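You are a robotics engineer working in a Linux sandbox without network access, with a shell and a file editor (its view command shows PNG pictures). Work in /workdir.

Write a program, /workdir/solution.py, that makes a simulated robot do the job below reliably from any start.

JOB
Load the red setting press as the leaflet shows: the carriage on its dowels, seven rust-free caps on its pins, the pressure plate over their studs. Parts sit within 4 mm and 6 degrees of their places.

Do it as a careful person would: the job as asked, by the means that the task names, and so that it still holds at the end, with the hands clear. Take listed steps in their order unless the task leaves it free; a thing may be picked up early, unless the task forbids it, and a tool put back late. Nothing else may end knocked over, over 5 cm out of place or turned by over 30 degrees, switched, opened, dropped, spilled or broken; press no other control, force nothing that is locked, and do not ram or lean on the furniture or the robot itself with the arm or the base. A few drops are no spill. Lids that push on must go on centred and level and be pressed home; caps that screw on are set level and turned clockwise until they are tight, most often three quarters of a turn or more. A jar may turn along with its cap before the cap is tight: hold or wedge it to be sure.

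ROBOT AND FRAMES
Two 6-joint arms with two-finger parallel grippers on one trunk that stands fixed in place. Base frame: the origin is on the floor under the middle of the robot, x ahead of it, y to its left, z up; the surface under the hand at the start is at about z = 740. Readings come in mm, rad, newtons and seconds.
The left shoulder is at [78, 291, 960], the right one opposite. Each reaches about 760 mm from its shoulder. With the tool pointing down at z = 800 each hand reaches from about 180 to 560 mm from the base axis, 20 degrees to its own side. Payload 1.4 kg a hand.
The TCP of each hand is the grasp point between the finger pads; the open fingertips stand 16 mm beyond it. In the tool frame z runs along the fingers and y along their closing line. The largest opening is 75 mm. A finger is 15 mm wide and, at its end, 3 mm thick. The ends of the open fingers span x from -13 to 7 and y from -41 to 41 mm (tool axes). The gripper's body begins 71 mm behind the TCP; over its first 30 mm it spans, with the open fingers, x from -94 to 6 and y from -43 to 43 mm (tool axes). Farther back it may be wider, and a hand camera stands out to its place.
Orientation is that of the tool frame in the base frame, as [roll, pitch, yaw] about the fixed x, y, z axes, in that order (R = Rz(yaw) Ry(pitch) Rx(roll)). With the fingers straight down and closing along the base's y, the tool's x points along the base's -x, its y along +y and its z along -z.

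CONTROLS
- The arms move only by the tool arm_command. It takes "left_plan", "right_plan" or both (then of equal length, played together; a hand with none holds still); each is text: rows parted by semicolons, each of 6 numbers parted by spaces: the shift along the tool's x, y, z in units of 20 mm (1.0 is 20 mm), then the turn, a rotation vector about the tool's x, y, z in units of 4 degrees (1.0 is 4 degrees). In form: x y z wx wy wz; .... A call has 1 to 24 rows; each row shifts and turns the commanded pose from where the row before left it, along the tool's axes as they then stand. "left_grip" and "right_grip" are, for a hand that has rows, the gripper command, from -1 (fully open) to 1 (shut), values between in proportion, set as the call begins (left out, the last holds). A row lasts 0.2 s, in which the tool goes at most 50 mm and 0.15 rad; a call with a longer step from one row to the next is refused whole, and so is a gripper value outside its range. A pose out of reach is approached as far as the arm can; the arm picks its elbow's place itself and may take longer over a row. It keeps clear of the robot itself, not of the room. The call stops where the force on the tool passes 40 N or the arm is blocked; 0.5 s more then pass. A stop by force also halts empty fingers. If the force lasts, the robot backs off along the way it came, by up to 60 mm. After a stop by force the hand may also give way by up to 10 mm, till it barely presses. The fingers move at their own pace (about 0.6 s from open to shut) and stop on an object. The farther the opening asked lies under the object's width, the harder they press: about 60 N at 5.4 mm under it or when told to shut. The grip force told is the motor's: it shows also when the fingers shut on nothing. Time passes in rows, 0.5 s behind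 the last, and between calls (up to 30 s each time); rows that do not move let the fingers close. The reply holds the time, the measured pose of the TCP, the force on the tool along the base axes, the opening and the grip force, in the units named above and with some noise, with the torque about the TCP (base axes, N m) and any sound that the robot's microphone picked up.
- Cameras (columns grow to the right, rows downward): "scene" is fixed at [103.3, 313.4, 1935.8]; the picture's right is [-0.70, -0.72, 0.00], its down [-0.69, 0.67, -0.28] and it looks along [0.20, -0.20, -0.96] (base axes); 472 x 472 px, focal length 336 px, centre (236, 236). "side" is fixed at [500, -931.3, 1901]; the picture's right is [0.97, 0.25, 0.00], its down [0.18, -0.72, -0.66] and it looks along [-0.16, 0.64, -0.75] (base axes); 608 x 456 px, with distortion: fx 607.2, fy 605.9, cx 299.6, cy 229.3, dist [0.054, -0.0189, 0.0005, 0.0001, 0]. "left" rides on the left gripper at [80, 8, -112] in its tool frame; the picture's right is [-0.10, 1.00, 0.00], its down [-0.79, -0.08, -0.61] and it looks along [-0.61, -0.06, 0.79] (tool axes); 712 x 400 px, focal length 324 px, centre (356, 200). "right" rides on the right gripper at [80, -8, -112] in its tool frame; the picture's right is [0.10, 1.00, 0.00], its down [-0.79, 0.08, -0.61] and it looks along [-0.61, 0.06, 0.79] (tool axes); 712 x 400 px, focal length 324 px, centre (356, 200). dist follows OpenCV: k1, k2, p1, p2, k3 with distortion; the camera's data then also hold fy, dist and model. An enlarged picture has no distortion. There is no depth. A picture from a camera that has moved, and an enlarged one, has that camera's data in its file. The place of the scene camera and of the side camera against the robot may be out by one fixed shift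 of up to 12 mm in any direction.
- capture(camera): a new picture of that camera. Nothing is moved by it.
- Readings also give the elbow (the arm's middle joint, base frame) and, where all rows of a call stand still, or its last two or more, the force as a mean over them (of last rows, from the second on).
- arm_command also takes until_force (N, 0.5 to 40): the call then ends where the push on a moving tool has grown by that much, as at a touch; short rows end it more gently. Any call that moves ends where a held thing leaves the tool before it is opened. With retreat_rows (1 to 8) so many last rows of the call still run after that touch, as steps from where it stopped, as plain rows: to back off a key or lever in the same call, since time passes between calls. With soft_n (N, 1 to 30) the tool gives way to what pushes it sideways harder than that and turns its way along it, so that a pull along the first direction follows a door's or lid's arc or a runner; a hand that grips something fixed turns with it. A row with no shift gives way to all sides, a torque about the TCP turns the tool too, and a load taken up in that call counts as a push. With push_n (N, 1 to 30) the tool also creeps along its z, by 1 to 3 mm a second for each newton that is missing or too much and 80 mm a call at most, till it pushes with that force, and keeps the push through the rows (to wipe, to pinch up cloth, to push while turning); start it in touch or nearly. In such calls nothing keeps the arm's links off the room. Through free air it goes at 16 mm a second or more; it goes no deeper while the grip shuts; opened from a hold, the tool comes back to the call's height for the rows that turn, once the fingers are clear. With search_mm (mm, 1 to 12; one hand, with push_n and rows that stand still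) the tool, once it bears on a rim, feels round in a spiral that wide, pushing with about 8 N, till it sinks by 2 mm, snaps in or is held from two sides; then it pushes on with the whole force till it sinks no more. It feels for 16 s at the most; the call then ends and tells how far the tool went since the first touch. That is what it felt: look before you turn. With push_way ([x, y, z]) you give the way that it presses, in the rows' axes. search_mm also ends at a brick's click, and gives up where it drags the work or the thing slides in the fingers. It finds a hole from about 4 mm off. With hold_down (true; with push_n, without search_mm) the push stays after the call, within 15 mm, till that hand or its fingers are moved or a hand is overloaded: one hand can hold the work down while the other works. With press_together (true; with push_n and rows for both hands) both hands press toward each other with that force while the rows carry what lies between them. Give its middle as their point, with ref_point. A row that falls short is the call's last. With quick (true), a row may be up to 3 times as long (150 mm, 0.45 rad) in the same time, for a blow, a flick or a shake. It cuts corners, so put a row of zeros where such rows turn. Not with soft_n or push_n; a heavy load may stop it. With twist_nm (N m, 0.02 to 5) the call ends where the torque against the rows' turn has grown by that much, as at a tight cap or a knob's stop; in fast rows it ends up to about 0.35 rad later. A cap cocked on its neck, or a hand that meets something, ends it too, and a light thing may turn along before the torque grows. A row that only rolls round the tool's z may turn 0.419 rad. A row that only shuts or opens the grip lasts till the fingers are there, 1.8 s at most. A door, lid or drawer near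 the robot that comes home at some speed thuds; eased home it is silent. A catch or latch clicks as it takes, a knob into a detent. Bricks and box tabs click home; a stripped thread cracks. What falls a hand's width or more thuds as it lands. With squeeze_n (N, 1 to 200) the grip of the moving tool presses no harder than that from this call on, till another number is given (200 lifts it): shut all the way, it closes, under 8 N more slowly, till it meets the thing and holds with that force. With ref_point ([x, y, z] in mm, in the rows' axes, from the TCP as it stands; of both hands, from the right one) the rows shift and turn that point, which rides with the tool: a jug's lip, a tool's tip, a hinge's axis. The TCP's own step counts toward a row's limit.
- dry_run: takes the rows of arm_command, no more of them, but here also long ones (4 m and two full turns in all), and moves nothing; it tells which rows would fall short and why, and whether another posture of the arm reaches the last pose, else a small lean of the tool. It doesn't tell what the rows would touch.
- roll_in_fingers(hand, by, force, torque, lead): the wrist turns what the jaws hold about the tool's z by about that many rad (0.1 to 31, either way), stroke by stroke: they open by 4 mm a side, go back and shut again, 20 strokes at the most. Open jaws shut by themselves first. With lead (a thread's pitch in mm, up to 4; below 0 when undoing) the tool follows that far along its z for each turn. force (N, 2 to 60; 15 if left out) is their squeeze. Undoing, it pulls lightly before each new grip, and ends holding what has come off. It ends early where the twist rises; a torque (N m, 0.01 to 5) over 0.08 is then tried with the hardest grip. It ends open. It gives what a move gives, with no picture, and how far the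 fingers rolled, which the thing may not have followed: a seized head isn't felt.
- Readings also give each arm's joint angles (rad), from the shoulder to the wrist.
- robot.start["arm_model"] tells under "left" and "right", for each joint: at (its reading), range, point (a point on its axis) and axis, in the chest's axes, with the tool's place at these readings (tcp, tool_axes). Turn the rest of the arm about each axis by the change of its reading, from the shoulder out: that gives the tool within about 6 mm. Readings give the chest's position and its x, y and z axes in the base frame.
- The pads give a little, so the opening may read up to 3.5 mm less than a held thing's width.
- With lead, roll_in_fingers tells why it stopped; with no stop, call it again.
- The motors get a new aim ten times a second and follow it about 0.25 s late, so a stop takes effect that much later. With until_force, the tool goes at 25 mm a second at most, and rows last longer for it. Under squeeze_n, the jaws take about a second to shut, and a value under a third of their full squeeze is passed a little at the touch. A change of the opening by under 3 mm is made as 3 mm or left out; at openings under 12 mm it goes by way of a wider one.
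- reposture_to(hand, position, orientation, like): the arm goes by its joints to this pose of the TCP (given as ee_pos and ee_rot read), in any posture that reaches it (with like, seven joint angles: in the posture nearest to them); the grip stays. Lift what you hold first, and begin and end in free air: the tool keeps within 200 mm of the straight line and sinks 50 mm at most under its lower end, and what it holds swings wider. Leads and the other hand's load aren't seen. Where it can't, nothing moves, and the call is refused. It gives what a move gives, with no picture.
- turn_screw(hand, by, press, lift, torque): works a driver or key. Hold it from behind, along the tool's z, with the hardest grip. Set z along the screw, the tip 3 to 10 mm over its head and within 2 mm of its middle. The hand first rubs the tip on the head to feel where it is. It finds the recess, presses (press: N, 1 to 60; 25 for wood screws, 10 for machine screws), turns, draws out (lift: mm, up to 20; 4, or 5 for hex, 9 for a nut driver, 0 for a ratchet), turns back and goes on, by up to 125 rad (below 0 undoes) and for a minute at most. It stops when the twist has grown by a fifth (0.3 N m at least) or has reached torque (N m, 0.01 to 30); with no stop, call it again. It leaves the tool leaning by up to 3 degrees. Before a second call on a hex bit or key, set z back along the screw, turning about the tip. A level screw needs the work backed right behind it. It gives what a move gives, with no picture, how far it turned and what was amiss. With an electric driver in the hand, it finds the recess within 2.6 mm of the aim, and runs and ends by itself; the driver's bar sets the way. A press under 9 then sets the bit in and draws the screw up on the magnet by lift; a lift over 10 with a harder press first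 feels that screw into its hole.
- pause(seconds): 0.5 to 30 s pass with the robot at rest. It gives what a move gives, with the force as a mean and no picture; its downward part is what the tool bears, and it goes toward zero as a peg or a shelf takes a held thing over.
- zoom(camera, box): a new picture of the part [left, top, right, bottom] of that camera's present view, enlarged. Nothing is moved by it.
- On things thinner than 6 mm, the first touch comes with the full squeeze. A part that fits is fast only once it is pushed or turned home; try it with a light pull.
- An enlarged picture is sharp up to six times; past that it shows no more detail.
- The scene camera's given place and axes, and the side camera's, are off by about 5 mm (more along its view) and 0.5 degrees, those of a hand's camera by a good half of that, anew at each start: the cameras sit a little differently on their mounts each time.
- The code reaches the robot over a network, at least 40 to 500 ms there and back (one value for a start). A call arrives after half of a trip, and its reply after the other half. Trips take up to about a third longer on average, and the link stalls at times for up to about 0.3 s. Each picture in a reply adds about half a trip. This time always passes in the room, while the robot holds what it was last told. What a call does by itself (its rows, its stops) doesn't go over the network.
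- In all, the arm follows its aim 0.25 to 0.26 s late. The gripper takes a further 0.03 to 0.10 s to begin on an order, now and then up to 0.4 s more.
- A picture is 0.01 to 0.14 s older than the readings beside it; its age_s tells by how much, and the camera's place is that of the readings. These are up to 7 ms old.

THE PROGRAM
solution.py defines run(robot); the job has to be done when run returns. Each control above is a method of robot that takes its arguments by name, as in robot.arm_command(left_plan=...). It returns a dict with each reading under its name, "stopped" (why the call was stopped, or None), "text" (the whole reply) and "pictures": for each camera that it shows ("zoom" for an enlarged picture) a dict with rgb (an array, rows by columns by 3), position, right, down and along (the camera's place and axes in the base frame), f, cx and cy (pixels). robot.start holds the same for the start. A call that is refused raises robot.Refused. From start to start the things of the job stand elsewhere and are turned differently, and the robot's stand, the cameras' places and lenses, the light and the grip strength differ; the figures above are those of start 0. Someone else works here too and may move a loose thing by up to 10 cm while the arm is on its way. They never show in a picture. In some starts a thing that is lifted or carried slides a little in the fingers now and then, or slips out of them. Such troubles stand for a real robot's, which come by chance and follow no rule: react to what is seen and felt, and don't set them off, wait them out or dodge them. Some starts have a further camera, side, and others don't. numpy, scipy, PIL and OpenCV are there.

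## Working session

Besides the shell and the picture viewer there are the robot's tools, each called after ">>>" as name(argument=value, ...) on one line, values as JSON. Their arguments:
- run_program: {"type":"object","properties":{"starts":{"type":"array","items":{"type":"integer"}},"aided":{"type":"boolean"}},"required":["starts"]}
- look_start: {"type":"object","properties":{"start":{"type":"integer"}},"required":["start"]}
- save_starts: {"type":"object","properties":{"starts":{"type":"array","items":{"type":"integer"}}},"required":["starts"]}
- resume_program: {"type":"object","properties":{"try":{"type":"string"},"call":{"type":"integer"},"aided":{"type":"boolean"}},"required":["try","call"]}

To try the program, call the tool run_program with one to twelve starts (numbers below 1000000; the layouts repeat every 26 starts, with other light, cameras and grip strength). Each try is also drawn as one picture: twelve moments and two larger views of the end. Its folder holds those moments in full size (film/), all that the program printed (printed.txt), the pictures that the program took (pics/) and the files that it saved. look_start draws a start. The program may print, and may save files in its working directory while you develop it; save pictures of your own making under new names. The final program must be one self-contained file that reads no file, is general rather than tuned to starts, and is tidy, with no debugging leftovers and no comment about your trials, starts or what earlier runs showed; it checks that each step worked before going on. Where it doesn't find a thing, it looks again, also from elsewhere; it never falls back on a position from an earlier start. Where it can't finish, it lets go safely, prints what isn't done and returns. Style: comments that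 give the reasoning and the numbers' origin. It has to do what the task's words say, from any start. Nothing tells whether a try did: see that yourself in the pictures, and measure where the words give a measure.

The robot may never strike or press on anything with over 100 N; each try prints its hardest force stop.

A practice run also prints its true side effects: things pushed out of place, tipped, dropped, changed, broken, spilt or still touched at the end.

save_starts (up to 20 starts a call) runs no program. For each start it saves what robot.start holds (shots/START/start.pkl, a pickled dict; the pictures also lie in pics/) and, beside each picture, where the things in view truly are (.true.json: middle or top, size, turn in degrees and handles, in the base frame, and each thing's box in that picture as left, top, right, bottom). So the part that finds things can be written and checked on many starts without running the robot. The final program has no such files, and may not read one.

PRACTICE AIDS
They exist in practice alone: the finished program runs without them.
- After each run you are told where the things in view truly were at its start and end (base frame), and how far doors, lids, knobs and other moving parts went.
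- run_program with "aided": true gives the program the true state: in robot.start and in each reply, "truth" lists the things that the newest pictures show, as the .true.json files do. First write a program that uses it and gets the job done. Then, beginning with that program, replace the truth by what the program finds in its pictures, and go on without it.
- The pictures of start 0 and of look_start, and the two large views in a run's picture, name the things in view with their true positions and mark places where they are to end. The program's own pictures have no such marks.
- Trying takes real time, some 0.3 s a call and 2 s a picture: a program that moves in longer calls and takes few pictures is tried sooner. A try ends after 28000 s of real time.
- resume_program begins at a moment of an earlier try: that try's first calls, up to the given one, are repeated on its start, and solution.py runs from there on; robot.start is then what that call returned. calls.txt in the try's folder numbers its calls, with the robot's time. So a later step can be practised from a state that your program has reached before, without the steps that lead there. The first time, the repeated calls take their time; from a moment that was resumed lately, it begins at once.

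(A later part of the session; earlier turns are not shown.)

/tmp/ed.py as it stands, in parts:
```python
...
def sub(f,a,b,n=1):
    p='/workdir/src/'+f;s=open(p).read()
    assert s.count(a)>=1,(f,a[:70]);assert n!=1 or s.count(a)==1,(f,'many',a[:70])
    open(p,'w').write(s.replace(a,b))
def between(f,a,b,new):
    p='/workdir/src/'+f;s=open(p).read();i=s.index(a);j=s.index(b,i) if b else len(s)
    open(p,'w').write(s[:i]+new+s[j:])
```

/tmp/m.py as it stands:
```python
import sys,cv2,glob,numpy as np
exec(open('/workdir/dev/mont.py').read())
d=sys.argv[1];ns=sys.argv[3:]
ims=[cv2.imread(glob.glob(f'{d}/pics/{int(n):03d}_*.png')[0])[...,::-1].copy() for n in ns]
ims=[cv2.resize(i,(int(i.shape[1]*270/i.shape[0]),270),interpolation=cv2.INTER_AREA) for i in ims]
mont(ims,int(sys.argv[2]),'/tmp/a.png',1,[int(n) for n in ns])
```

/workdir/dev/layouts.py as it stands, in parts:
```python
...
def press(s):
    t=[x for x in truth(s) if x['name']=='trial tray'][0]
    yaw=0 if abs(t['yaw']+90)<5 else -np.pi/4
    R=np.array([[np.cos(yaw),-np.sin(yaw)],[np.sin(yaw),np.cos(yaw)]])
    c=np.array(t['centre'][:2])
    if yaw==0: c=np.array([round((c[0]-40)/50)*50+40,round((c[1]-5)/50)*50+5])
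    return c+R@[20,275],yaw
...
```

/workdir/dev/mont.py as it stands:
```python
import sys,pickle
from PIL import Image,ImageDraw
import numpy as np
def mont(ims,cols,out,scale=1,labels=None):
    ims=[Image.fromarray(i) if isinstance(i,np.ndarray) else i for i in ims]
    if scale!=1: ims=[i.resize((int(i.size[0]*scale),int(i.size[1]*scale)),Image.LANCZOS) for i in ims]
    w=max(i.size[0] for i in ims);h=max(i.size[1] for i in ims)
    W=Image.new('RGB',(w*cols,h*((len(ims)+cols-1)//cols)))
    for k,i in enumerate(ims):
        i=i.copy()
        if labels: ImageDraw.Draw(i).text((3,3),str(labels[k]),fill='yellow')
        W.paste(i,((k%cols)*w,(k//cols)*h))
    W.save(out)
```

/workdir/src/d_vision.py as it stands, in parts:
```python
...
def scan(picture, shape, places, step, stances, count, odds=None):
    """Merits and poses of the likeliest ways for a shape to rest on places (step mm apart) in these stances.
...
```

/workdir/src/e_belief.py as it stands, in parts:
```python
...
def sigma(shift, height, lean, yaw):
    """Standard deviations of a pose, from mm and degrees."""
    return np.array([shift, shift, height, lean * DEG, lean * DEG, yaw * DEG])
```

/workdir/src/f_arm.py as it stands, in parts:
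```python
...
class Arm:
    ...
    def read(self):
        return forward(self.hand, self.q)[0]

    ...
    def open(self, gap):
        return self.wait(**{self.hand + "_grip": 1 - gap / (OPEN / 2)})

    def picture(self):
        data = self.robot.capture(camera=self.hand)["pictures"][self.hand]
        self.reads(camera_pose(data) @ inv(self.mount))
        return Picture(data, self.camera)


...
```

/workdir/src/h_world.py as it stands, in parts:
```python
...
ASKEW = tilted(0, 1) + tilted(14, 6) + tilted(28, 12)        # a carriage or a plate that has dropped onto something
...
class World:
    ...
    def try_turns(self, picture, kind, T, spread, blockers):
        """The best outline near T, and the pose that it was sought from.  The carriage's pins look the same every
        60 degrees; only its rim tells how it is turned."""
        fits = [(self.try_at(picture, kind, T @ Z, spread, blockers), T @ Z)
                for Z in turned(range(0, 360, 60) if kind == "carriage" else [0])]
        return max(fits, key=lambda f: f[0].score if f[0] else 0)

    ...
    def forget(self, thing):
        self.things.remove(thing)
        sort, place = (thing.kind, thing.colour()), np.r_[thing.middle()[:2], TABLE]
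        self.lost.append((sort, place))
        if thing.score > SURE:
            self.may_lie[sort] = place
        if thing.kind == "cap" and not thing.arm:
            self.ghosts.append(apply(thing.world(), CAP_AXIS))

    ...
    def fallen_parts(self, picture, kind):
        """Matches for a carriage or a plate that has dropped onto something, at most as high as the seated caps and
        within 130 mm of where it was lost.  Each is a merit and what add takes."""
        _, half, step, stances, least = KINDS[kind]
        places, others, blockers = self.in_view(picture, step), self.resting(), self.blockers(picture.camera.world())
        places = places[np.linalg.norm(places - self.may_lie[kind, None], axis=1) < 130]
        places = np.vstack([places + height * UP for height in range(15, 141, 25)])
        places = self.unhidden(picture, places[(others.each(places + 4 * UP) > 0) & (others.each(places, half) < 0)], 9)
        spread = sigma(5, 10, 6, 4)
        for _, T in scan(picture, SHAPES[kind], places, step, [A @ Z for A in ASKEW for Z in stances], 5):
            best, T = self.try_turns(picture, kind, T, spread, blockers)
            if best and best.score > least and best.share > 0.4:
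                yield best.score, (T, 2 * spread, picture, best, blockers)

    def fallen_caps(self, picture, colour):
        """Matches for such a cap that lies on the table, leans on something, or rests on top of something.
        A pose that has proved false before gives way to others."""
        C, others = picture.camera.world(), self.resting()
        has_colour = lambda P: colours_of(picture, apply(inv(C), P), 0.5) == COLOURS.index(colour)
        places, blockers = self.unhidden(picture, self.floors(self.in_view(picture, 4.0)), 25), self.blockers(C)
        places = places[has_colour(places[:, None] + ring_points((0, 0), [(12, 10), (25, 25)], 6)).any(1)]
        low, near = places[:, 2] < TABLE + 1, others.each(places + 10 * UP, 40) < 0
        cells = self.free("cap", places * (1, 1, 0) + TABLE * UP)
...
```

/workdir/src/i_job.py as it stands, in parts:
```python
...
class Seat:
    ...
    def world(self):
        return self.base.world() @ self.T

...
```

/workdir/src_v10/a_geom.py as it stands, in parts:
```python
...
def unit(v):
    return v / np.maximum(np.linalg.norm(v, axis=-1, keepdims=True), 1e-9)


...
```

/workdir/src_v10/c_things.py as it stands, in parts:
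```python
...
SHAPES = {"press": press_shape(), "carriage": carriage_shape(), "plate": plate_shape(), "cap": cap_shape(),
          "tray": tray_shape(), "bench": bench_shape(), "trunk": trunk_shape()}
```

```bash
cd /workdir; cat src/i_job.py
```

```text
# ======================================================================================
# Getting about and looking round.
# ======================================================================================
PARKED = 135 * DEG        # swung back this far, an arm neither hides the table nor is in the other's way


def in_sight(C, points, blockers):
    """Which points a hand's camera at the pose C shows; its picture spans 1.1 by 0.62 times the depth each way."""
    Q = apply(inv(C), points)
    return (np.abs(Q[:, :2]) < Q[:, 2:] * (1.05, 0.58)).all(1) & unhidden(Q, blockers)


class Scout:
    def __init__(self, robot):
        self.world, self.active, self.calibrated = World(robot), None, []
        self.viewed = []        # the hands' poses from which lost things have been sought

    def balls(self, arm):
        balls = hand_balls(arm.gap)
        return np.vstack([balls, placed([arm.load.T], arm.load.balls)[0]]) if arm.load else balls

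    def approach(self, arm, T, **options):
        stopped = arm.go(T, **options)
        if stopped:
            raise Trouble(f"the hand was stopped ({stopped})")

    def rise(self, arm, by):
        self.approach(arm, shifted(arm.tool(), by * UP), within=3.0)

    def travel(self, arm, T):
        """Goes to T above all loose things, since any of them may have been moved meanwhile."""
        balls = placed([arm.tool()], self.balls(arm))[0]
        low = TABLE + LOOSE_TOP + 10 - (balls[:, 2] - balls[:, 3]).min()
        if low > 5:
            self.rise(arm, low)
        way = find_way(arm, self.world.room(arm, cover=True), self.balls(arm), arm.tool(), T)
        if way is None:
            raise Trouble("there is no free way")
        stopped = arm.follow(way, pace=30.0)
        if stopped:
            raise Trouble(f"the arm was stopped on its way ({stopped})")
        self.approach(arm, T, within=2.0)

    def drawn_in(self, arm, azimuth=None):
        """So high and so near to its base, the hand can swing all round; without an azimuth it is parked."""
        azimuth = PARKED * np.sign(ARM_BASE[arm.hand][1]) if azimuth is None else azimuth
        return from_polar(arm, (azimuth, 240, 1000), tool_axes(0, 10 * DEG))

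    def swing(self, arm, azimuth=None):
        first = self.drawn_in(arm, polar(arm, arm.tool())[0][0])
        stopped = arm.follow(sweep(arm, arm.tool(), first) + sweep(arm, first, self.drawn_in(arm, azimuth)), pace=40.0)
        if stopped:
            raise Trouble(f"the arm was stopped on its way ({stopped})")

    def begin(self):
        """Clears the fixed cameras' view, then finds the press and what stands round it."""
        world = self.world
        for arm in world.arms:
            self.swing(arm)
        if not any(world.find_press(world.capture(name), name) for name in world.cameras):
            for arm in world.arms:
                for azimuth in (-45, 0, 45):
                    if not world.press:
                        self.swing(arm, azimuth * DEG)
                        world.find_press(arm.picture())
                self.swing(arm)
        if not world.press:
            raise Trouble("the press is not to be seen")
        for name in world.cameras:
            if any(world.lacks(kind) for kind in KINDS):
                world.survey(name)

    def use(self, arm):
        """Only one arm is out at a time."""
        if self.active and self.active is not arm:
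            self.travel(self.active, self.drawn_in(self.active))
        self.active = arm
        if arm and arm not in self.calibrated:
            self.calibrate(arm)

    def calibrate(self, arm):
        """The fingers tell where the camera sits on the hand, and the press tells the joints' errors."""
        belief, sightings = self.world.belief, 0
        azimuth = polar(arm, self.world.press.world())[0][0]
        for radius, swing, tilt in ((290, 0, 25), (330, 0.25, 5), (260, -0.15, 15), (310, 0.1, 35)):
            swing *= np.sign(azimuth)
            self.travel(arm, from_polar(arm, (azimuth - swing, radius, 1000), tool_axes(2 * swing, tilt * DEG)))
            picture = arm.picture()
            outline = fit(picture, gripper_shape(round(arm.gap, 1)), *belief.predict(arm.camera, arm.fingers), [])
            if outline and outline.score > MATCH:
                belief.measure(arm.camera, arm.fingers, outline)
            if self.world.sight_press(picture):
                self.world.observe(picture)
                sightings += 1
            if sightings == 2:
                self.calibrated.append(arm)
                return
        raise Trouble(f"the {arm.hand} hand's camera does not show the press")

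    def look(self, arm, wanted=None):
        """Measures what the hand's camera shows, and keeps an eye out for what is missing."""
        picture = arm.picture()
        seen = self.world.observe(picture)
        self.world.seek([picture], wanted)
        return seen

    def look_from(self, arm, T, wanted=None):
        """Shut fingers hide the middle of the picture, so they are opened if there is room."""
        self.use(arm)
        self.travel(arm, T)
        if arm.gap < 20 and clearance(arm, self.world.room(arm, cover=True), [arm.tool()], hand_balls(60))[0] > 8:
            arm.open(60)
        return self.look(arm, wanted)

    def viewpoints(self, arm, points, but=None):
        """Free tool poses from which the hand's camera sees the points, best first."""
        middle, poses, costs = points.mean(0), [], []
        azimuth = polar(arm, pose(middle))[0][0]
        for distance, tilt, swing in itertools.product((210, 250, 300, 370, 450), range(-25, 51, 15),
                                                       range(-100, 101, 20)):
            R = tool_axes(azimuth + swing * DEG, tilt * DEG)
            # 22 degrees ahead of the tool's z lies the part of the picture that the fingers leave free.
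            sight = R @ (-math.sin(22 * DEG), 0, math.cos(22 * DEG))
            T = pose(middle - distance * sight - R @ arm.camera.T[:3, 3], R)
            if slack(arm, T) > 0.08:
                poses.append(T)
                costs.append(distance / 100 + abs(swing) / 80 + abs(tilt - 15) / 40)
        if not poses:
            return []
        room, ranked = clearance(arm, self.world.room(arm, cover=True), poses, self.balls(arm)), []
        for T, cost, free in zip(poses, costs, room):
            if free > 14:
                C = T @ arm.camera.T
                ranked.append((cost + 6 * (1 - in_sight(C, points, self.world.blockers(C, but, False)).mean()), T))
        return [T for _, T in sorted(ranked, key=lambda r: r[0])]

    def inspect(self, arm, thing):
        """Has a hand's camera measure a thing from close by, from up to three sides."""
        self.use(arm)
        views = self.viewpoints(arm, thing.points()[::5], thing)
        for _ in range(3):
            if not views or thing not in self.world.things:
                break
            first = views[0]
            views = [T for T in views if np.linalg.norm(((T - first) @ arm.camera.T)[:3, 3]) > 90]
            with contextlib.suppress(Trouble):
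                if thing in self.look_from(arm, first):
                    return True
        return False

    def trace(self):
        """Looks round where things have vanished, since what is not known cannot be kept clear of.
        A view that has been tried before gives way to one from another side."""
        world, arm = self.world, self.active
        while world.lost and arm:
            sort, place = world.lost.pop()
            views = self.viewpoints(arm, place + ring_points((0, 0), [(110, 30)])) if world.lacks(sort[0]) else []
            if views:
                T = min(views, key=lambda T: sum(np.linalg.norm((T - old)[:3, 3]) < 70 for old in self.viewed))
                self.viewed.append(T)
                self.look_from(arm, T, sort)

    def find(self, kind, colour):
        """The loose things of a kind and colour.  If none is known, the fixed cameras look again,
        then the hands go over the table, first where the scene camera cannot see."""
        world = self.world
        self.trace()
        for name in world.cameras:
            if not world.loose(kind, colour):
                self.use(None)
                world.survey(name, (kind, colour))
        places = world.free(kind, world.table(25.0)) + 30 * UP
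        C = world.cameras["scene"].world()
        reach = np.array([np.linalg.norm(places[:, :2] - base[:2], axis=1) for base in ARM_BASE.values()])
        urgency = 1000 * ~unhidden(apply(inv(C), places), world.blockers(C)) - reach.min(0)
        left = reach.min(0) < 800
        while not world.loose(kind, colour) and left.any():
            i = np.flatnonzero(left)[urgency[left].argmax()]
            arm, apart = world.arms[reach[:, i].argmin()], np.linalg.norm(places - places[i], axis=1)
            views = self.viewpoints(arm, places[left & (apart < 90)])
            left &= apart > (30 if views else 90)
            for T in views[:1]:
                with contextlib.suppress(Trouble):        # with no way to this view, a neighbour's will do
                    self.look_from(arm, T, (kind, colour))
                    # A place is done when it has been seen from near, with room round it for a whole thing.
                    C = arm.camera.world()
                    Q = apply(inv(C), places)
                    left &= ~(unhidden(Q, world.blockers(C)) & (np.abs(Q[:, :2]) < Q[:, 2:] * (0.85, 0.45)).all(1)
                              & (Q[:, 2] < 400))
        if (kind, colour) not in world.may_lie and not world.loose(kind, colour):
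            world.may_lie[kind, colour] = world.press.world()[:3, 3]
            return self.find(kind, colour)
        return world.loose(kind, colour)


# ======================================================================================
# The job.
# ======================================================================================
class Seat:
    """Where a thing is to go: a pose on another thing, how far above it their parts begin to overlap,
    and from how high it has to come straight down."""

    def __init__(self, base, T, depth=0.0, lift=LIFT):
        self.base, self.T, self.depth, self.lift, self.thing = base, T, depth, lift, None

    def world(self):
        return self.base.world() @ self.T

    def moved(self, X):
        return Seat(self.base, self.T @ X)

    def bears(self, thing):
        """The job allows 4 mm and 6 degrees; a quarter of that is left for the error of measuring."""
        X = inv(self.world()) @ thing.world()
        yaw = 0 if thing.kind == "cap" else wrap(yaw_of(X), 2 * math.pi / SYMMETRY[thing.kind])
        return (np.linalg.norm(X[:2, 3]) < 3 and abs(X[2, 3]) < 3
                and max(lean_of(X), abs(yaw)) < 4.5 * DEG)


Plan = collections.namedtuple("Plan", "cost arm holds hold goal")


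class Job(Scout):
    def __init__(self, robot):
        super().__init__(robot)
        self.tried = []        # the arms and tool poses of the holds that have not got a thing anywhere

    # ---------------------------------------------------------------- planning a transfer
    def plan(self, thing, seat):
        """The arm and the hold to take a thing with, and where to: its seat, or a free spot from which another
        hold or the other arm gets it there.  A fallen cap may first have to be laid where it can be stood up."""
        ends, arms, start = HOLDS[thing.kind], self.world.arms, thing.world()
        rooms = [self.world.room(arm, thing) for arm in arms]
        costs = lambda holds, T, lift=LIFT: np.array([holds.at(arm, room, T, lift) for arm, room in zip(arms, rooms)])
        takes, plans = {}, [Plan(np.inf, None, None, None, None)]
        for holds in [ends] * (lean_of(start) < 95 * DEG) + SIDE_HOLDS * thing.fallen():
            take = costs(holds, start) + holds.cost
            for arm, T in self.tried:
                # A hold that has failed, and those within 25 mm and 25 degrees of it, give way to others.
                X = inv(T) @ start @ holds.poses
                alike = ((np.linalg.norm(X[:, :3, 3], axis=1) < 25)
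                         & (np.einsum("nii->n", X[:, :3, :3]) > 1 + 2 * math.cos(25 * DEG)))
                take[arms.index(arm)] += 6 * alike.reshape(holds.size)
            if np.isfinite(take).any():
                takes[holds] = take
        takes = dict(sorted(takes.items(), key=lambda item: (item[0] is not ends, item[1].min()))[:3])

        def consider(goal, there, onward):
            """there: the end holds' costs at the goal; onward: what is left to pay from there."""
            for holds in takes if np.isfinite(onward) else ():
                if holds is ends or goal is not seat:
                    total = takes[holds] + holds.any_turn(there if holds is ends else costs(holds, goal.world()))
                    i, j = divmod(int(total.argmin()), len(holds.poses))
                    plans.append(Plan(total.min() + onward, arms[i], holds, holds.poses[j], goal))

        best = lambda: min(plans, key=lambda plan: plan.cost)
        leave = ends.any_turn(costs(ends, seat.world(), seat.lift))
        consider(seat, leave, 0)
        for spot in self.spots(thing) if takes and best().cost > 14 else ():
            there, detour = costs(ends, spot.world()), 5 + np.linalg.norm((spot.world() - start)[:3, 3]) / 200
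            for k in range(36 // SYMMETRY[thing.kind]):
                rolled = np.roll(there, -k, -1)
                onward = (rolled + ends.cost + leave).min() + detour
                consider(spot.moved(flat(0, 0, 0, HEADINGS[k])), rolled, onward)
            for Z in LYING[::3] if thing.fallen() and best().cost > onward + 20 else ():
                lying = costs(ends, spot.world() @ Z)
                consider(spot.moved(Z), lying, (lying + ends.cost + ends.any_turn(there)).min() + onward + 15)
        return best()

    def spots(self, thing):
        """Free spots on the table, well apart: the nearest, and those in easy reach of both arms, or of one."""
        world, may_lie = self.world, thing.kind == "cap" and (thing.arm or thing.fallen())
        half = CAP_TOP / 2 if may_lie else KINDS[thing.kind].half
        places, C = world.table(15.0), world.cameras["scene"].world()
        # Where the scene camera cannot see, there may stand something that is not known.
        fixed = [(shape, X, 0.0) for shape, X, _ in world.blockers(C)
                 if shape in (SHAPES["press"], SHAPES["trunk"])]
        blind = places[~unhidden(apply(inv(C), places + 40 * UP), fixed)]
        others = Room([(t.shape, t.world()) for t in world.things if t is not thing and not t.arm]
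                      + [(SHAPES["trunk"], flat(0, 0, -60))])
        inside = (np.abs(apply(inv(world.press.world()), places)[:, :2] - (-18, 52)) < np.array([198, 588]) - half)
        places = places[inside.all(1) & (others.each(places + 4 * UP, half) > 22)
                        & (cdist(places, blind).min(1, initial=np.inf) > half + 15)]
        spots, (left, right) = [], ARM_BASE.values()
        for centres, easy in ([([thing.middle()], 0)] + [([left, right], 380)] * 4
                              + [([base], easy) for base in (left, right) for easy in (260, 400, 520)]):
            if len(places):
                best = places[np.abs(cdist(places[:, :2], np.array(centres)[:, :2]) - easy).max(1).argmin()]
                spots.append(Seat(world.press, inv(world.press.world()) @ flat(*best)))
                places = places[np.linalg.norm(places - best, axis=1) > 60]
        return spots

    def best_turn(self, arm, seat, count):
        """The cost and the turn, of so many, that suit best for setting down the load as it is held now."""
        turns = np.array(turned(np.arange(count) * 360 / count))
        cost = pose_costs(arm, self.world.room(arm), seat.world() @ turns @ inv(arm.load.T), arm.holds.balls,
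                          seat.lift, leeway=1.0)
        return cost.min(), turns[cost.argmin()]

    # ---------------------------------------------------------------- taking
    def descend(self, arm, thing, hold, balls):
        """Brings the tool to a pose in a thing's frame from above, aiming anew from each picture."""
        goal = lambda rise: shifted(thing.world() @ hold, rise * UP)
        there, tips = placed([goal(0)], balls)[0], apply(goal(0), (6, 0, 16))[2]
        over = thing.points()[:, 2].max() + 8 - tips
        entry = max(TABLE + LOOSE_TOP + 10 - (there[:, 2] - there[:, 3]).min(), over + 4)
        self.travel(arm, goal(entry))
        seen = False
        for rise in [entry] + [over] * bool(over < entry - 20) + [0.0]:
            if rise == 0 and not seen:
                raise Trouble(f"the {thing.kind} does not show before the fingers")
            self.approach(arm, goal(rise), within=2.0, until_force=TOUCH)
            seen |= thing in self.look(arm)
            if thing not in self.world.things:
                raise Trouble(f"the {thing.kind} is not where it was")
            if clearance(arm, self.world.room(arm, thing), [goal(0)], balls)[0] < -1:
                raise Trouble(f"something has come too near to the {thing.kind}")
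            self.approach(arm, goal(rise), within=1.5 if rise else 1.0)

    def take(self, arm, thing, holds, hold):
        arm.open(holds.opening)
        self.descend(arm, thing, hold, holds.balls)
        if arm.open(0) or not holds.gripped(arm.gap):
            arm.open(min(OPEN, max(holds.opening, arm.gap + 9)))
            raise Trouble(f"the fingers did not close on the {thing.kind} as they should")
        T = inv(arm.tool()) @ thing.world()
        T[1, 3] -= apply(T, apply(hold, PINCH))[1]        # the fingers centre it
        thing.put(T, sigma(1.5, 1.5, 1.5, 1.5), arm)
        arm.load, arm.holds, thing.seated = thing, holds, False
        arm.loosen(0.0)

    def check_load(self, arm):
        """Measures how the load sits in the fingers, where it may have slid."""
        thing = arm.load
        thing.doubt(sigma(0.3, 0.3, 0.3, 0.3))
        if not arm.holds.gripped(arm.gap):
            raise Trouble(f"the {thing.kind} has slipped out")
        # Low over the carriage, a pin may hide it from the camera; then the fingers' gap has to do.
        C = arm.camera.world()
        if thing not in self.look(arm) and in_sight(C, thing.points(), self.world.blockers(C, thing)).mean() > 0.3:
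            raise Trouble(f"the {thing.kind} does not show in the fingers")

    def draw_near(self, plate):
        """A plate that no hold reaches is hooked by a hole and slid over the table to where one does."""
        world, holds = self.world, HOLDS["plate"]
        rooms = {arm: world.room(arm, plate) for arm in world.arms}
        arm = max(world.arms, key=lambda arm: best_hook(arm, rooms[arm], plate.world())[0])
        if not self.inspect(arm, plate):
            raise Trouble("the plate is not where it was")
        rooms = {arm: world.room(arm, plate) for arm in world.arms}
        free, hook = best_hook(arm, rooms[arm], plate.world())
        pulls = list(slides(arm, rooms[arm], plate.world(), hook)) if free > 0 else []
        if not pulls:
            raise Trouble("the plate is out of reach")
        # The slide is not exact, so it goes to where there are many good holds.
        merits = [sum(np.exp(-(holds.at(a, rooms[a], P) + holds.cost) / 5).sum() for a in rooms) for _, P in pulls]
        end, P = pulls[int(np.argmax(merits))]
        pull = (end - hook)[:3, 3]
        arm.open(0)
        self.descend(arm, plate, inv(plate.world()) @ hook, HOOK)
        plate.T = P
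        world.forget(plate)
        arm.follow([shifted(arm.tool(), pull)], pace=5.0, until_force=25)
        arm.follow([shifted(arm.tool(), -5 * unit(pull))])       # off the hole's wall
        self.rise(arm, LIFT)

    # ---------------------------------------------------------------- setting down
    def lower(self, arm, seat, goal):
        """Lowers the load to 1.5 mm over its seat, aiming anew from each picture; False if it catches."""
        for rise in [seat.depth + 6] + [10.0] * (seat.depth > 30) + [1.5]:
            if arm.go(goal(rise), within=2.0, until_force=TOUCH):
                return False
            for _ in range(3):
                self.check_load(arm)
                miss = offset(arm.tool(), goal(rise))
                if rise < seat.depth and np.linalg.norm(miss * (1, 1, 0.5, 40, 40, 40)) > 4:
                    return False        # it has been pushed round in the fingers
                # The dowels and the studs leave 2 mm of play; the pins' cones guide a cap.
                if arm.go(goal(rise), within=0.55 if seat.depth and rise < 30 else 1.5):
                    return False
                if np.linalg.norm(miss[:2]) < 1.5:
                    break
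        return True

    def set_down(self, arm, seat):
        thing = arm.load
        for attempt in range(3):
            cost, Z = self.best_turn(arm, seat, SYMMETRY[thing.kind])
            if not np.isfinite(cost):
                raise Trouble(f"the {thing.kind} cannot be set down there as it is held")
            goal = lambda rise: shifted(seat.world() @ Z @ inv(thing.T), rise * UP)
            self.travel(arm, goal(seat.lift))
            self.check_load(arm)
            if np.linalg.norm(offset(arm.tool(), goal(seat.lift))[:3]) > 5 and attempt < 2:
                continue        # it has slid, so the hand's room has to be checked again
            if self.lower(arm, seat, goal):
                return self.release(arm, seat)
            if not seat.depth and np.linalg.norm(offset(arm.tool(), goal(0))[:3]) < 12:
                arm.ease()        # on a bare spot, that is the table: far from the press its height is less sure
                return self.release(arm, seat)
            if seat.depth and attempt:
                # Aiming by sight has failed before: feel for the way in, with a light push.
                arm.wait(push_n=8, search_mm=4, push_way=[float(v) for v in -arm.tool()[2, :3]])
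            self.check_load(arm)
            if seat.bears(thing):
                return self.release(arm, seat)
            self.rise(arm, (goal(seat.lift) - arm.tool())[2, 3])
        raise Trouble(f"the {thing.kind} does not go onto its seat")

    def release(self, arm, seat):
        thing, T = arm.load, arm.load.world()
        arm.open(arm.holds.opening)
        thing.put(T if seat.depth or lean_of(T) > 25 * DEG else flat(*T[:2, 3], TABLE, yaw_of(T)),
                  thing.spread(1.5, 1.5, 1.5, 1))
        arm.load, seat.thing, thing.seated, self.tried, self.viewed = None, thing, seat.depth > 0, [], []
        arm.loosen(0.0)
        self.look(arm)
        self.rise(arm, thing.points()[:, 2].max() + 25 - apply(arm.tool(), (6, 0, 16))[2])

    def let_go(self, seat=None):
        """Empties the hand after a failed step.  What it still holds is stood on a free spot, by touch."""
        arm = self.active
        if not (arm and arm.load):
            return
        thing, T = arm.load, arm.load.world()
        arm.open(0)
        if arm.gap < 5:
            arm.load = None
            if seat and np.linalg.norm((T - seat.world())[:2, 3]) < 12:
                # Lost right over its seat, it has most likely dropped onto it; that is looked at first.
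                thing.put(flat(*seat.world()[:3, 3], yaw_of(T)), thing.spread(2, 2, 2, 2))
                seat.thing, thing.seated = thing, True
            else:
                self.world.forget(thing)
            return
        stances = turned([0]) + LYING[::3] * (thing.kind == "cap")        # a cap is laid down only if it has to be
        spots = [spot.moved(Z) for spot in self.spots(thing) for Z in stances]
        options = [(*self.best_turn(arm, spot, 36), spot) for spot in spots]
        for cost, Z, spot in sorted(options, key=lambda option: option[0] + 6 * lean_of(option[2].T)):
            if not np.isfinite(cost) or arm.gap < 5:
                break
            goal = lambda rise: shifted(spot.world() @ Z @ inv(thing.T), rise * UP)
            try:
                self.travel(arm, goal(LIFT))
            except Trouble:
                continue
            self.look(arm)
            arm.follow([goal(-4)], pace=5.0, until_force=TOUCH)
            return self.release(arm, spot)
        raise Trouble(f"there is no spot to put the {thing.kind} down")

    # ---------------------------------------------------------------- the steps
    def bring(self, things, seat):
        """Takes the handiest of these things to its seat, or a step nearer to it."""
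        thing, plan = min(((thing, self.plan(thing, seat)) for thing in things),
                          key=lambda pair: pair[1].cost + 30 * max(0, SURE - pair[0].score))
        colour = thing.colour()
        if not self.inspect(plan.arm or min(self.world.arms, key=lambda arm: polar(arm, thing.world())[0][1]), thing):
            if thing in self.world.things and not thing.seated:
                self.world.forget(thing)
            raise Trouble(f"the {thing.kind} is not where it was")
        if thing.colour() != colour:
            raise Trouble("from close by the cap has another colour")
        _, arm, holds, hold, goal = self.plan(thing, seat)
        if not arm:
            if thing.kind != "plate" or thing.world()[2, 3] > TABLE + 5:
                thing.set_aside = not thing.seated        # it may be a false find, so others are sought
                raise Trouble(f"there is no hold for the {thing.kind}")
            return self.draw_near(thing)
        self.tried.append((arm, thing.world() @ hold))
        self.use(arm)
        self.take(arm, thing, holds, hold)
        seat.thing = None
        self.rise(arm, LIFT)
        self.check_load(arm)
        self.set_down(arm, goal)

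    def fill(self, seat, kind, colour=None):
        """Puts a thing on a seat and sees that it sits there; whatever fails is looked at and tried anew."""
        reason = f"the {kind} does not sit right"
        for _ in range(16):
            try:
                self.let_go(seat)
                if seat.thing and not self.inspect(self.active, seat.thing):
                    self.world.forget(seat.thing)
                    seat.thing = None
                if seat.thing and seat.bears(seat.thing):
                    return
                things = [seat.thing] if seat.thing else self.find(kind, colour)
                if not things:
                    reason = f"no such {kind} is to be seen within reach"
                    break
                self.bring(things, seat)
            except Trouble as trouble:
                reason = str(trouble)
        raise Trouble(reason)

    def load_press(self, todo):
        """The leaflet's steps in their order; each is struck off todo when it is done."""
        self.begin()
        bed = Seat(self.world.press, pose((0, 0, BED)), DOWEL_TOP - BED)
        self.fill(bed, "carriage")
        todo.pop(0)
        carriage, pins = bed.thing, {}
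        for pin, colour in CAPS:
            # From 92 mm up, a cap passes over those that are seated.
            pins[pin] = Seat(carriage, pose((*PINS[pin], COLLAR)), PIN_TOP - COLLAR, 92.0)
            self.fill(pins[pin], "cap", colour)
            todo.pop(0)
        for pin, colour in CAPS:
            if pins[pin].thing.missed or not pins[pin].bears(pins[pin].thing):
                self.fill(pins[pin], "cap", colour)
        # The caps have play on their pins, so the plate is aimed at their studs as they stand.
        ring = np.array(PINS[1:])
        studs = np.array([apply(inv(carriage.world()) @ pins[pin].thing.world(), CAP_TOP * UP) for pin in range(1, 7)])
        yaw = (ring[:, 0] * studs[:, 1] - ring[:, 1] * studs[:, 0]).sum() / (ring ** 2).sum()
        self.fill(Seat(carriage, flat(*studs.mean(0)[:2], COLLAR + CAP_SHOULDER, yaw), CAP_TOP - CAP_SHOULDER, 40.0),
                  "plate")
        todo.pop(0)


# The leaflet: blue in the middle, then olive on the front left pin and every other one, then bright between them.
CAPS = [(0, "blue"), (1, "olive"), (5, "olive"), (3, "olive"), (6, "bright"), (2, "bright"), (4, "bright")]


def run(robot):
    job = Job(robot)
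    todo = ["the carriage"] + [f"the {colour} cap of pin {pin}" for pin, colour in CAPS] + ["the pressure plate"]
    try:
        job.load_press(todo)
    except (Trouble, robot.Refused) as trouble:
        print(f"Stopped: {trouble}. Not in place: {', '.join(todo)}.")
    try:
        job.let_go()
        job.use(None)
    except (Trouble, robot.Refused) as trouble:
        print(f"The {job.active.hand} hand is not parked: {trouble}.")
    if not todo:
        print("The press is loaded.")
```

```bash
cd /workdir; cat > /tmp/e1.py <<'EOF'
exec(open('dev/ed.py').read())
sub('src/h_world.py','''            self.may_lie[sort] = place
''','''            self.may_lie.setdefault(sort, []).append(place)
''')
sub('src/h_world.py','''        places = places[np.linalg.norm(places - self.may_lie[kind, None], axis=1) < 130]
''','''        places = places[cdist(places, self.may_lie[kind, None]).min(1) < 130]
''')
between('src/h_world.py','''        spread = sigma(5, 10, 6, 4)
''','''    def fallen_caps(self''','''        spread, stances = sigma(5, 10, 6, 4), np.array([A @ Z for A in ASKEW for Z in stances])
        # Seen nearly edge on, a flat part fits any straight edge, so it has to face the camera to within 60 degrees.
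        facing = stances[:, :3, 2] @ unit(picture.camera.world()[:3, 3] - places).T > 0.5
        for _, T in scan(picture, SHAPES[kind], places, step, stances, 5, facing * 1.0):
            best, T = self.try_turns(picture, kind, T, spread, blockers)
            if best and best.score > least and best.share > 0.4 and unit(best.X[:3, 3]) @ best.X[:3, 2] < -0.5:
                yield best.score, (T, 2 * spread, picture, best, blockers)

''')
sub('src/i_job.py','''world.may_lie[kind, colour] = world.press.world()[:3, 3]''','''world.may_lie[kind, colour] = [world.press.world()[:3, 3]]''')
EOF
cat dev/ed.py; python /tmp/e1.py; sed -n 344,362p src/h_world.py; cat dev/t_cases.py | head -70; cat dev/build.sh; nproc
```

```text
import re
def sub(f,a,b,n=1):
    p='/workdir/src/'+f;s=open(p).read()
    assert s.count(a)>=1,(f,a[:70]);assert n!=1 or s.count(a)==1,(f,'many',a[:70])
    open(p,'w').write(s.replace(a,b))
def between(f,a,b,new):
    p='/workdir/src/'+f;s=open(p).read();i=s.index(a);j=s.index(b,i) if b else len(s)
    open(p,'w').write(s[:i]+new+s[j:])
    def fallen_parts(self, picture, kind):
        """Matches for a carriage or a plate that has dropped onto something, at most as high as the seated caps and
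        within 130 mm of where it was lost.  Each is a merit and what add takes."""
        _, half, step, stances, least = KINDS[kind]
        places, others, blockers = self.in_view(picture, step), self.resting(), self.blockers(picture.camera.world())
        places = places[np.linalg.norm(places - self.may_lie[kind, None], axis=1) < 130]
        places = np.vstack([places + height * UP for height in range(15, 141, 25)])
        places = self.unhidden(picture, places[(others.each(places + 4 * UP) > 0) & (others.each(places, half) < 0)], 9)
        spread = sigma(5, 10, 6, 4)
        for _, T in scan(picture, SHAPES[kind], places, step, [A @ Z for A in ASKEW for Z in stances], 5):
            best, T = self.try_turns(picture, kind, T, spread, blockers)
            if best and best.score > least and best.share > 0.4:
                yield best.score, (T, 2 * spread, picture, best, blockers)

    def fallen_caps(self, picture, colour):
        """Matches for such a cap that lies on the table, leans on something, or rests on top of something.
        A pose that has proved false before gives way to others."""
        C, others = picture.camera.world(), self.resting()
        has_colour = lambda P: colours_of(picture, apply(inv(C), P), 0.5) == COLOURS.index(colour)
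exec(open('/workdir/dev/t_fallen.py').read().split("if __name__")[0])
import os
def cases():
    out=[]
    for d in sorted(glob.glob('/workdir/runs/042_*')):
        if not os.path.exists(d+'/cases.pkl'): continue
        for col,ns,tr,truth,calls in pickle.load(open(d+'/cases.pkl','rb')):
            tr=[x for x in tr if not(x['tilt']<2 and x['centre'][2]<786 and len(tr)>1)]
            if tr: out.append((os.path.basename(d),col,ns,np.array(tr[0]['centre']),tr[0]['tilt']))
    out.append(('041_start1115','olive',[22,31,69,71],np.array([329.,-190,782]),90))
    return out
def setup(P,B,n):
    w,pic,hand=world_at(P,B,n,0)
    if hand: pic.camera.arm=type('A',(),{'tool':lambda s:np.eye(4),'twists':lambda s:np.zeros((6,len(w.belief.P)))})()
    pic.camera.greys=[];w.note_grey(pic);pic.camera.greys=pic.camera.greys or [(155,155,155)]
    return w,pic,hand
if __name__=='__main__':
    ims=[];lab=[]
    for run,col,ns,c,tilt in cases():
        P,B=load_run(run)
        for n in [n for n in ns if P[n][1]=='fixed'][:1]+ns[:1]:
            pic=get_pic(P,B,n);u=pic.pixels(apply(inv(pic.camera.world()),c+np.array(box_points((-35,35),(-35,35),(-35,35)))))
            ims.append(crop(pic,u,170,100));lab.append(f'{run[-4:]} {col} t{tilt} z{c[2]-740:.0f}')
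    mont(ims,10,'/tmp/a.png',1,lab)
#!/bin/bash
# usage: build.sh [extra dev files]
cd /workdir; cat src/[a-z]_*.py "$@" > solution.py; python3 -c "import ast;ast.parse(open('solution.py').read())" && wc -l solution.py
2Traceback (most recent call last):
  File "/tmp/e1.py", line 2, in <module>
    sub('src/h_world.py','''            self.may_lie[sort] = place
    ~~~^^^^^^^^^^^^^^^^^^^^^^^^^^^^^^^^^^^^^^^^^^^^^^^^^^^^^^^^^^^
    ''','''            self.may_lie.setdefault(sort, []).append(place)
    ^^^^^^^^^^^^^^^^^^^^^^^^^^^^^^^^^^^^^^^^^^^^^^^^^^^^^^^^^^^^^^^^^^
    ''')
    ^^^^
  File "<string>", line 3, in sub
FileNotFoundError: [Errno 2] No such file or directory: '/workdir/src/src/h_world.py'
```

```bash
cd /workdir; sed -n 120,175p runs/045_start659/log.txt | cut -c1-220
```

```text
[212]     right rows 22 {} F [0. 0. 0.] gap 0.0 stopped in row 7 (right hand): the held thing left the tool; the commanded pose is now the measured one
[212] TROUBLE the arm was stopped on its way (stopped in row 7 (right hand): the held thing left the tool; the commanded pose is now the measured one)
[213]     right rows 5 {'right_grip': 1.0} F [-0.1 -0.6 -0.1] gap 0.0 
[216]     right rows 5 {'right_grip': -0.6000000000000001} F [0.2 0.  0.2] gap 60.3 
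[217]   pic69 right brigh19:0.83/1.0/0 brigh21:0.86/0.3/0 | no: pre:0.91/0.1/1 
[237]   found olive24 0.74 [ 342.7 -268.2   18.4] yaw 158.5 lean 90.0
[237] plan olive24 [ 342.7 -268.2   18.4] yaw 158.5 lean 90.0 cost inf
[243]   pic88 right brigh21:0.78/0.8/1 olive24:0.59/0.7/26 | no: pre:0.98/0.1/0 
[243] inspected olive24 True [ 343.9 -263.5   18.3] yaw -178.4 lean 90.0 TRUE olive  [756.0, -271.0, 761.0] y-128.0 t108
[243] plan olive24 [ 343.9 -263.5   18.3] yaw -178.4 lean 90.0 cost inf
[243] TROUBLE there is no hold for the cap
[264]   found olive25 0.85 [ 330.1 -268.7   51.1] yaw -49.9 lean 118.1
[264] plan olive25 [ 330.1 -268.7   51.1] yaw -49.9 lean 118.1 cost 36.4 right SIDE2 tilt 58 head -24 relay [ 149.6 -414.1] lean 90
[268]   pic107 right brigh21:0.79/0.6/1 olive25:0.82/0.6/11 | no: pre:0.99/0.1/0 
[268] inspected olive25 True [ 338.8 -269.9   35.1] yaw -59.9 lean 114.7 TRUE olive  [756.0, -271.0, 761.0] y-128.0 t108
[268] plan olive25 [ 338.8 -269.9   35.1] yaw -59.9 lean 114.7 cost 49.7 right SIDE7 tilt 61 head -26 relay [ 149.6 -414.1] lean 90
[268] take olive25
[269]     right rows 5 {'right_grip': -0.09997566877566433} F [ 2.4 -0.3  0.5] gap 41.2 
[272]   pic108 right  | no:  
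[274]   pic109 right brigh21:0.91/0.2/0 olive25:0.81/0.6/6 | no:  
[277]   pic110 right brigh21:0.84/0.3/2 olive25:0.73/0.6/9 | no:  
[279]     right rows 5 {'right_grip': 1.0} F [3.2 0.4 0.1] gap 35.1 
[280]     LEAD [ 7.1  0.3 20.5] [ 0.2 -2.4  0.2] [  5.2  74.8  24.1  25.3 -19.9  21.2]
[280]     right rows 9 {} F [-37.6  -3.1  -7.5] gap 35.1 
[280]     go left [ 6.6  0.9 16. ] [ 0.2 -2.5 -0. ] F [-37.6  -3.1  -7.5]
[280] TROUBLE the hand was stopped (it presses on something)
[281]     LEAD [14.   0.4 35.5] [ 0.3 -4.9  0. ] [  5.2  74.7  26.1  26.  -19.8  21.2]
[281]     right rows 5 {'right_grip': 1.0} F [-5.9 -0.5 -3.1] gap 35.1 
[282]     right rows 4 {} F [ 5.4 -0.3 -2.9] gap 35.1 stopped in row 4 (right hand): the force on the tool passed its limit at 40 N (the readings are from after the stop); the commanded pose is now the measured one
[282]     go left [29.5  1.1 59.1] [ 0.2 -8.9 -0.2] F [ 5.4 -0.3 -2.9]
[282] TROUBLE the hand was stopped (stopped in row 4 (right hand): the force on the tool passed its limit at 40 N (the readings are from after the stop); the commanded pose is now the measured one)
[283]     right rows 6 {} F [-41.2  -4.1 -10.6] gap 35.1 
[283]     go left [9.4 1.1 5.8] [ 0.1 -0.2 -0. ] F [-41.2  -4.1 -10.6]
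[283] TROUBLE the hand was stopped (it presses on something)
[284]     right rows 3 {} F [ 3.5  0.5 -0.8] gap 35.1 stopped in row 2 (right hand): the force on the tool passed its limit at 40 N (the readings are from after the stop); the commanded pose is now the measured one
[284]     go left [ 6.  -1.  15.6] [-0.1 -2.1 -0.2] F [ 3.5  0.5 -0.8]
[284] TROUBLE the hand was stopped (stopped in row 2 (right hand): the force on the tool passed its limit at 40 N (the readings are from after the stop); the commanded pose is now the measured one)
[285]     right rows 3 {} F [ 3.3  1.1 -1.6] gap 35.1 stopped in row 3 (right hand): the force on the tool passed its limit at 40 N (the readings are from after the stop); the commanded pose is now the measured one
[285]     go left [14.5 -0.2 24.3] [ 0.4 -3.9 -0. ] F [ 3.3  1.1 -1.6]
[285] TROUBLE the hand was stopped (stopped in row 3 (right hand): the force on the tool passed its limit at 40 N (the readings are from after the stop); the commanded pose is now the measured one)
[286]     right rows 4 {} F [ 2.7  0.5 -3.4] gap 35.1 stopped in row 4 (right hand): the force on the tool passed its limit at 40 N (the readings are from after the stop); the commanded pose is now the measured one
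[286]     go left [12.2 -0.5 20.1] [-0.1 -2.8 -0.2] F [ 2.7  0.5 -3.4]
[286] TROUBLE the hand was stopped (stopped in row 4 (right hand): the force on the tool passed its limit at 40 N (the readings are from after the stop); the commanded pose is now the measured one)
[287]     right rows 4 {} F [ 4.3  0.  -0.7] gap 35.1 stopped in row 3 (right hand): the force on the tool passed its limit at 40 N (the readings are from after the stop); the commanded pose is now the measured one
[287]     go left [11.3  1.  20. ] [-0.  -2.6 -0. ] F [ 4.3  0.  -0.7]
[287] TROUBLE the hand was stopped (stopped in row 3 (right hand): the force on the tool passed its limit at 40 N (the readings are from after the stop); the commanded pose is now the measured one)
[288]     right rows 4 {} F [-0.9 -0.7 -4.4] gap 35.1 stopped in row 4 (right hand): the force on the tool passed its limit at 40 N (the readings are from after the stop); the commanded pose is now the measured one
[288]     go left [19.   0.4 26.7] [ 0.1 -4.8 -0.2] F [-0.9 -0.7 -4.4]
[288] TROUBLE the hand was stopped (stopped in row 4 (right hand): the force on the tool passed its limit at 40 N (the readings are from after the stop); the commanded pose is now the measured one)
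[290]     right rows 3 {} F [-0.8  0.5 -4.2] gap 35.1 stopped in row 3 (right hand): the force on the tool passed its limit at 40 N (the readings are from after the stop); the commanded pose is now the measured one
[290]     go left [23.9 -0.  34.8] [ 0.2 -6.  -0.1] F [-0.8  0.5 -4.2]
[290] TROUBLE the hand was stopped (stopped in row 3 (right hand): the force on the tool passed its limit at 40 N (the readings are from after the stop); the commanded pose is now the measured one)
[292]     right rows 3 {} F [-4.9 -0.7 -3. ] gap 34.7 stopped in row 3 (right hand): the force on the tool passed its limit at 40 N (the readings are from after the stop); the commanded pose is now the measured one
[292]     go left [38.1  1.8 56.1] [ 0.3 -9.8  0.3] F [-4.9 -0.7 -3. ]
[292] TROUBLE the hand was stopped (stopped in row 3 (right hand): the force on the tool passed its limit at 40 N (the readings are from after the stop); the commanded pose is now the measured one)
[293]     right rows 6 {} F [ 3.8  0.3 -1.4] gap 34.7 stopped in row 5 (right hand): the force on the tool passed its limit at 40 N (the readings are from after the stop); the commanded pose is now the measured one
```

```bash
cd /workdir; sed -i "s#'src/#'#" /tmp/e1.py; python /tmp/e1.py; grep -v "go left\|LEAD" runs/045_start659/log.txt | sed -n 160,330p | cut -c1-130 | awk 'NR%4==0' | head -60; cat dev/m.py; python dev/m.py 045_start659 2 1 /tmp/a.png 107 108 109 110
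```

```text
[293]     right rows 6 {} F [ 3.8  0.3 -1.4] gap 34.7 stopped in row 5 (right hand): the force on the tool passed its limit at 40 
[295]     right rows 4 {} F [ 1.7  0.  -4.6] gap 34.7 stopped in row 3 (right hand): the force on the tool passed its limit at 40 
[297]     right rows 4 {} F [ 0.7 -0.3 -1.9] gap 34.7 stopped in row 4 (right hand): the force on the tool passed its limit at 40 
[299]     right rows 4 {} F [ 0.6  0.9 -3.8] gap 34.7 stopped in row 4 (right hand): the force on the tool passed its limit at 40 
[303]     right rows 3 {} F [ 0.   0.  -4.5] gap 34.7 stopped in row 3 (right hand): the force on the tool passed its limit at 40 
[305]     right rows 4 {} F [ 2.5  0.  -2.4] gap 34.7 stopped in row 3 (right hand): the force on the tool passed its limit at 40 
[307]     right rows 4 {} F [ 3.1  0.7 -2.2] gap 34.7 stopped in row 3 (right hand): the force on the tool passed its limit at 40 
[309]     right rows 4 {} F [ 3.6  0.3 -2.3] gap 34.7 stopped in row 4 (right hand): the force on the tool passed its limit at 40 
[311]     right rows 4 {} F [ 3.8  0.5 -2.5] gap 34.7 stopped in row 3 (right hand): the force on the tool passed its limit at 40 
[313]     right rows 4 {} F [ 2.9 -0.2 -0.4] gap 34.7 stopped in row 3 (right hand): the force on the tool passed its limit at 40 
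[315]     right rows 6 {} F [-3.   0.2 -4.1] gap 34.7 stopped in row 6 (right hand): the force on the tool passed its limit at 40 
[317]     right rows 4 {} F [-3.9 -0.9 -5.1] gap 34.7 stopped in row 3 (right hand): the force on the tool passed its limit at 40 
[319]     right rows 3 {} F [ 1.4  0.  -2.3] gap 34.7 stopped in row 3 (right hand): the force on the tool passed its limit at 40 
[321]     right rows 4 {} F [-1.  -0.3 -4.9] gap 34.7 stopped in row 4 (right hand): the force on the tool passed its limit at 40 
[323]     right rows 3 {} F [-12.2  -1.6  -7.6] gap 34.7 stopped in row 2 (right hand): the force on the tool passed its limit at 
[325]     right rows 3 {} F [ 1.5 -0.7 -2.2] gap 34.7 stopped in row 3 (right hand): the force on the tool passed its limit at 40 
[327]     right rows 4 {} F [ 2.5  0.9 -2.9] gap 34.7 stopped in row 3 (right hand): the force on the tool passed its limit at 40 
[329]     right rows 4 {} F [ 0.9  0.6 -4.1] gap 34.7 stopped in row 3 (right hand): the force on the tool passed its limit at 40 
[331]     right rows 3 {} F [ 2.8  0.2 -2.6] gap 34.7 stopped in row 2 (right hand): the force on the tool passed its limit at 40 
[334]     right rows 3 {} F [ 0.3 -0.4 -3.8] gap 34.7 stopped in row 3 (right hand): the force on the tool passed its limit at 40 
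[336]     right rows 4 {} F [ 0.5  1.1 -2.8] gap 34.7 stopped in row 3 (right hand): the force on the tool passed its limit at 40 
[338]     right rows 4 {} F [-2.6  0.9 -4.5] gap 34.7 stopped in row 3 (right hand): the force on the tool passed its limit at 40 
[341]     right rows 4 {} F [-3.8 -0.7 -3.1] gap 34.7 stopped in row 3 (right hand): the force on the tool passed its limit at 40 
[343]     right rows 3 {} F [ 3.9 -0.3 -2.3] gap 34.7 stopped in row 3 (right hand): the force on the tool passed its limit at 40 
[345]     right rows 4 {} F [ 3.6 -0.1 -1.8] gap 34.7 stopped in row 4 (right hand): the force on the tool passed its limit at 40 
[347]     right rows 4 {} F [-2.7 -0.3 -4.8] gap 34.7 stopped in row 3 (right hand): the force on the tool passed its limit at 40 
[349]     right rows 3 {} F [-4.5 -0.3 -5. ] gap 34.7 stopped in row 3 (right hand): the force on the tool passed its limit at 40 
[351]     right rows 5 {} F [ 4.9 -0.1 -2.5] gap 34.7 stopped in row 5 (right hand): the force on the tool passed its limit at 40 
[353]     right rows 3 {} F [-3.7 -0.6 -6.1] gap 34.7 stopped in row 3 (right hand): the force on the tool passed its limit at 40 
[356]     right rows 3 {} F [-19.2  -2.8  -7.6] gap 34.7 
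[360]     right rows 3 {} F [-18.1  -3.1  -8.4] gap 34.7 
[363] TROUBLE the hand was stopped (it does not get there)
[370] plan olive25 [-155.2 -435.9   18.6] yaw -147.9 lean 89.9 cost 13.0 right  tilt -15 head 121 direct
[374] take olive25
[384]   pic116 right  | no: cap:0.81/0.7/37 
[395]   pic118 right olive25:0.87/0.5/1 press12:0.97/0.2/8 | no:  
[408]   pic122 right olive25:0.79/0.5/1 press12:0.87/0.3/7 carri14:0.78/0.1/2 blue17:0.89/0.3/2 olive18:0.81/0.5/3 | no:  
[426]     right rows 5 {'right_grip': 0.36} F [ 0.1  0.1 -1. ] gap 23.9 
[431] inspected olive25 True [-42.7  24.5  47.5] yaw 20.7 lean 0.3 TRUE olive  [412.0, 4.0, 826.0] y134.0 t0
[433]   pic128 right brigh19:0.82/0.8/2 rusty20:0.87/0.7/3 brigh23:0.81/1.0/0 | no: pre:0.99/0.0/0 cap:0.19/0.6/1 cap:0.18/0.4/2 M
[434]     right rows 5 {'right_grip': 0.36} F [-0.2  0.6 -0.5] gap 23.9 
[442]   pic131 right brigh23:0.88/0.7/1 press12:0.85/0.5/4 carri14:0.86/0.1/0 blue17:0.83/0.5/0 olive18:0.83/0.3/0 rusty20:0.88/0.
import sys,glob,os
exec(open('/workdir/dev/mont.py').read())
d='/workdir/runs/'+sys.argv[1];cols=int(sys.argv[2]);sc=float(sys.argv[3]);out=sys.argv[4]
fs=[glob.glob(f'{d}/pics/{int(n):03d}_*.png')[0] for n in sys.argv[5:]]
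mont([Image.open(f).convert('RGB') for f in fs],cols,out,sc,[os.path.basename(f)[:-4] for f in fs])Traceback (most recent call last):
  File "/workdir/dev/m.py", line 4, in <module>
    fs=[glob.glob(f'{d}/pics/{int(n):03d}_*.png')[0] for n in sys.argv[5:]]
        ~~~~~~~~~~~~~~~~~~~~~~~~~~~~~~~~~~~~~~~~~^^^
IndexError: list index out of range
```

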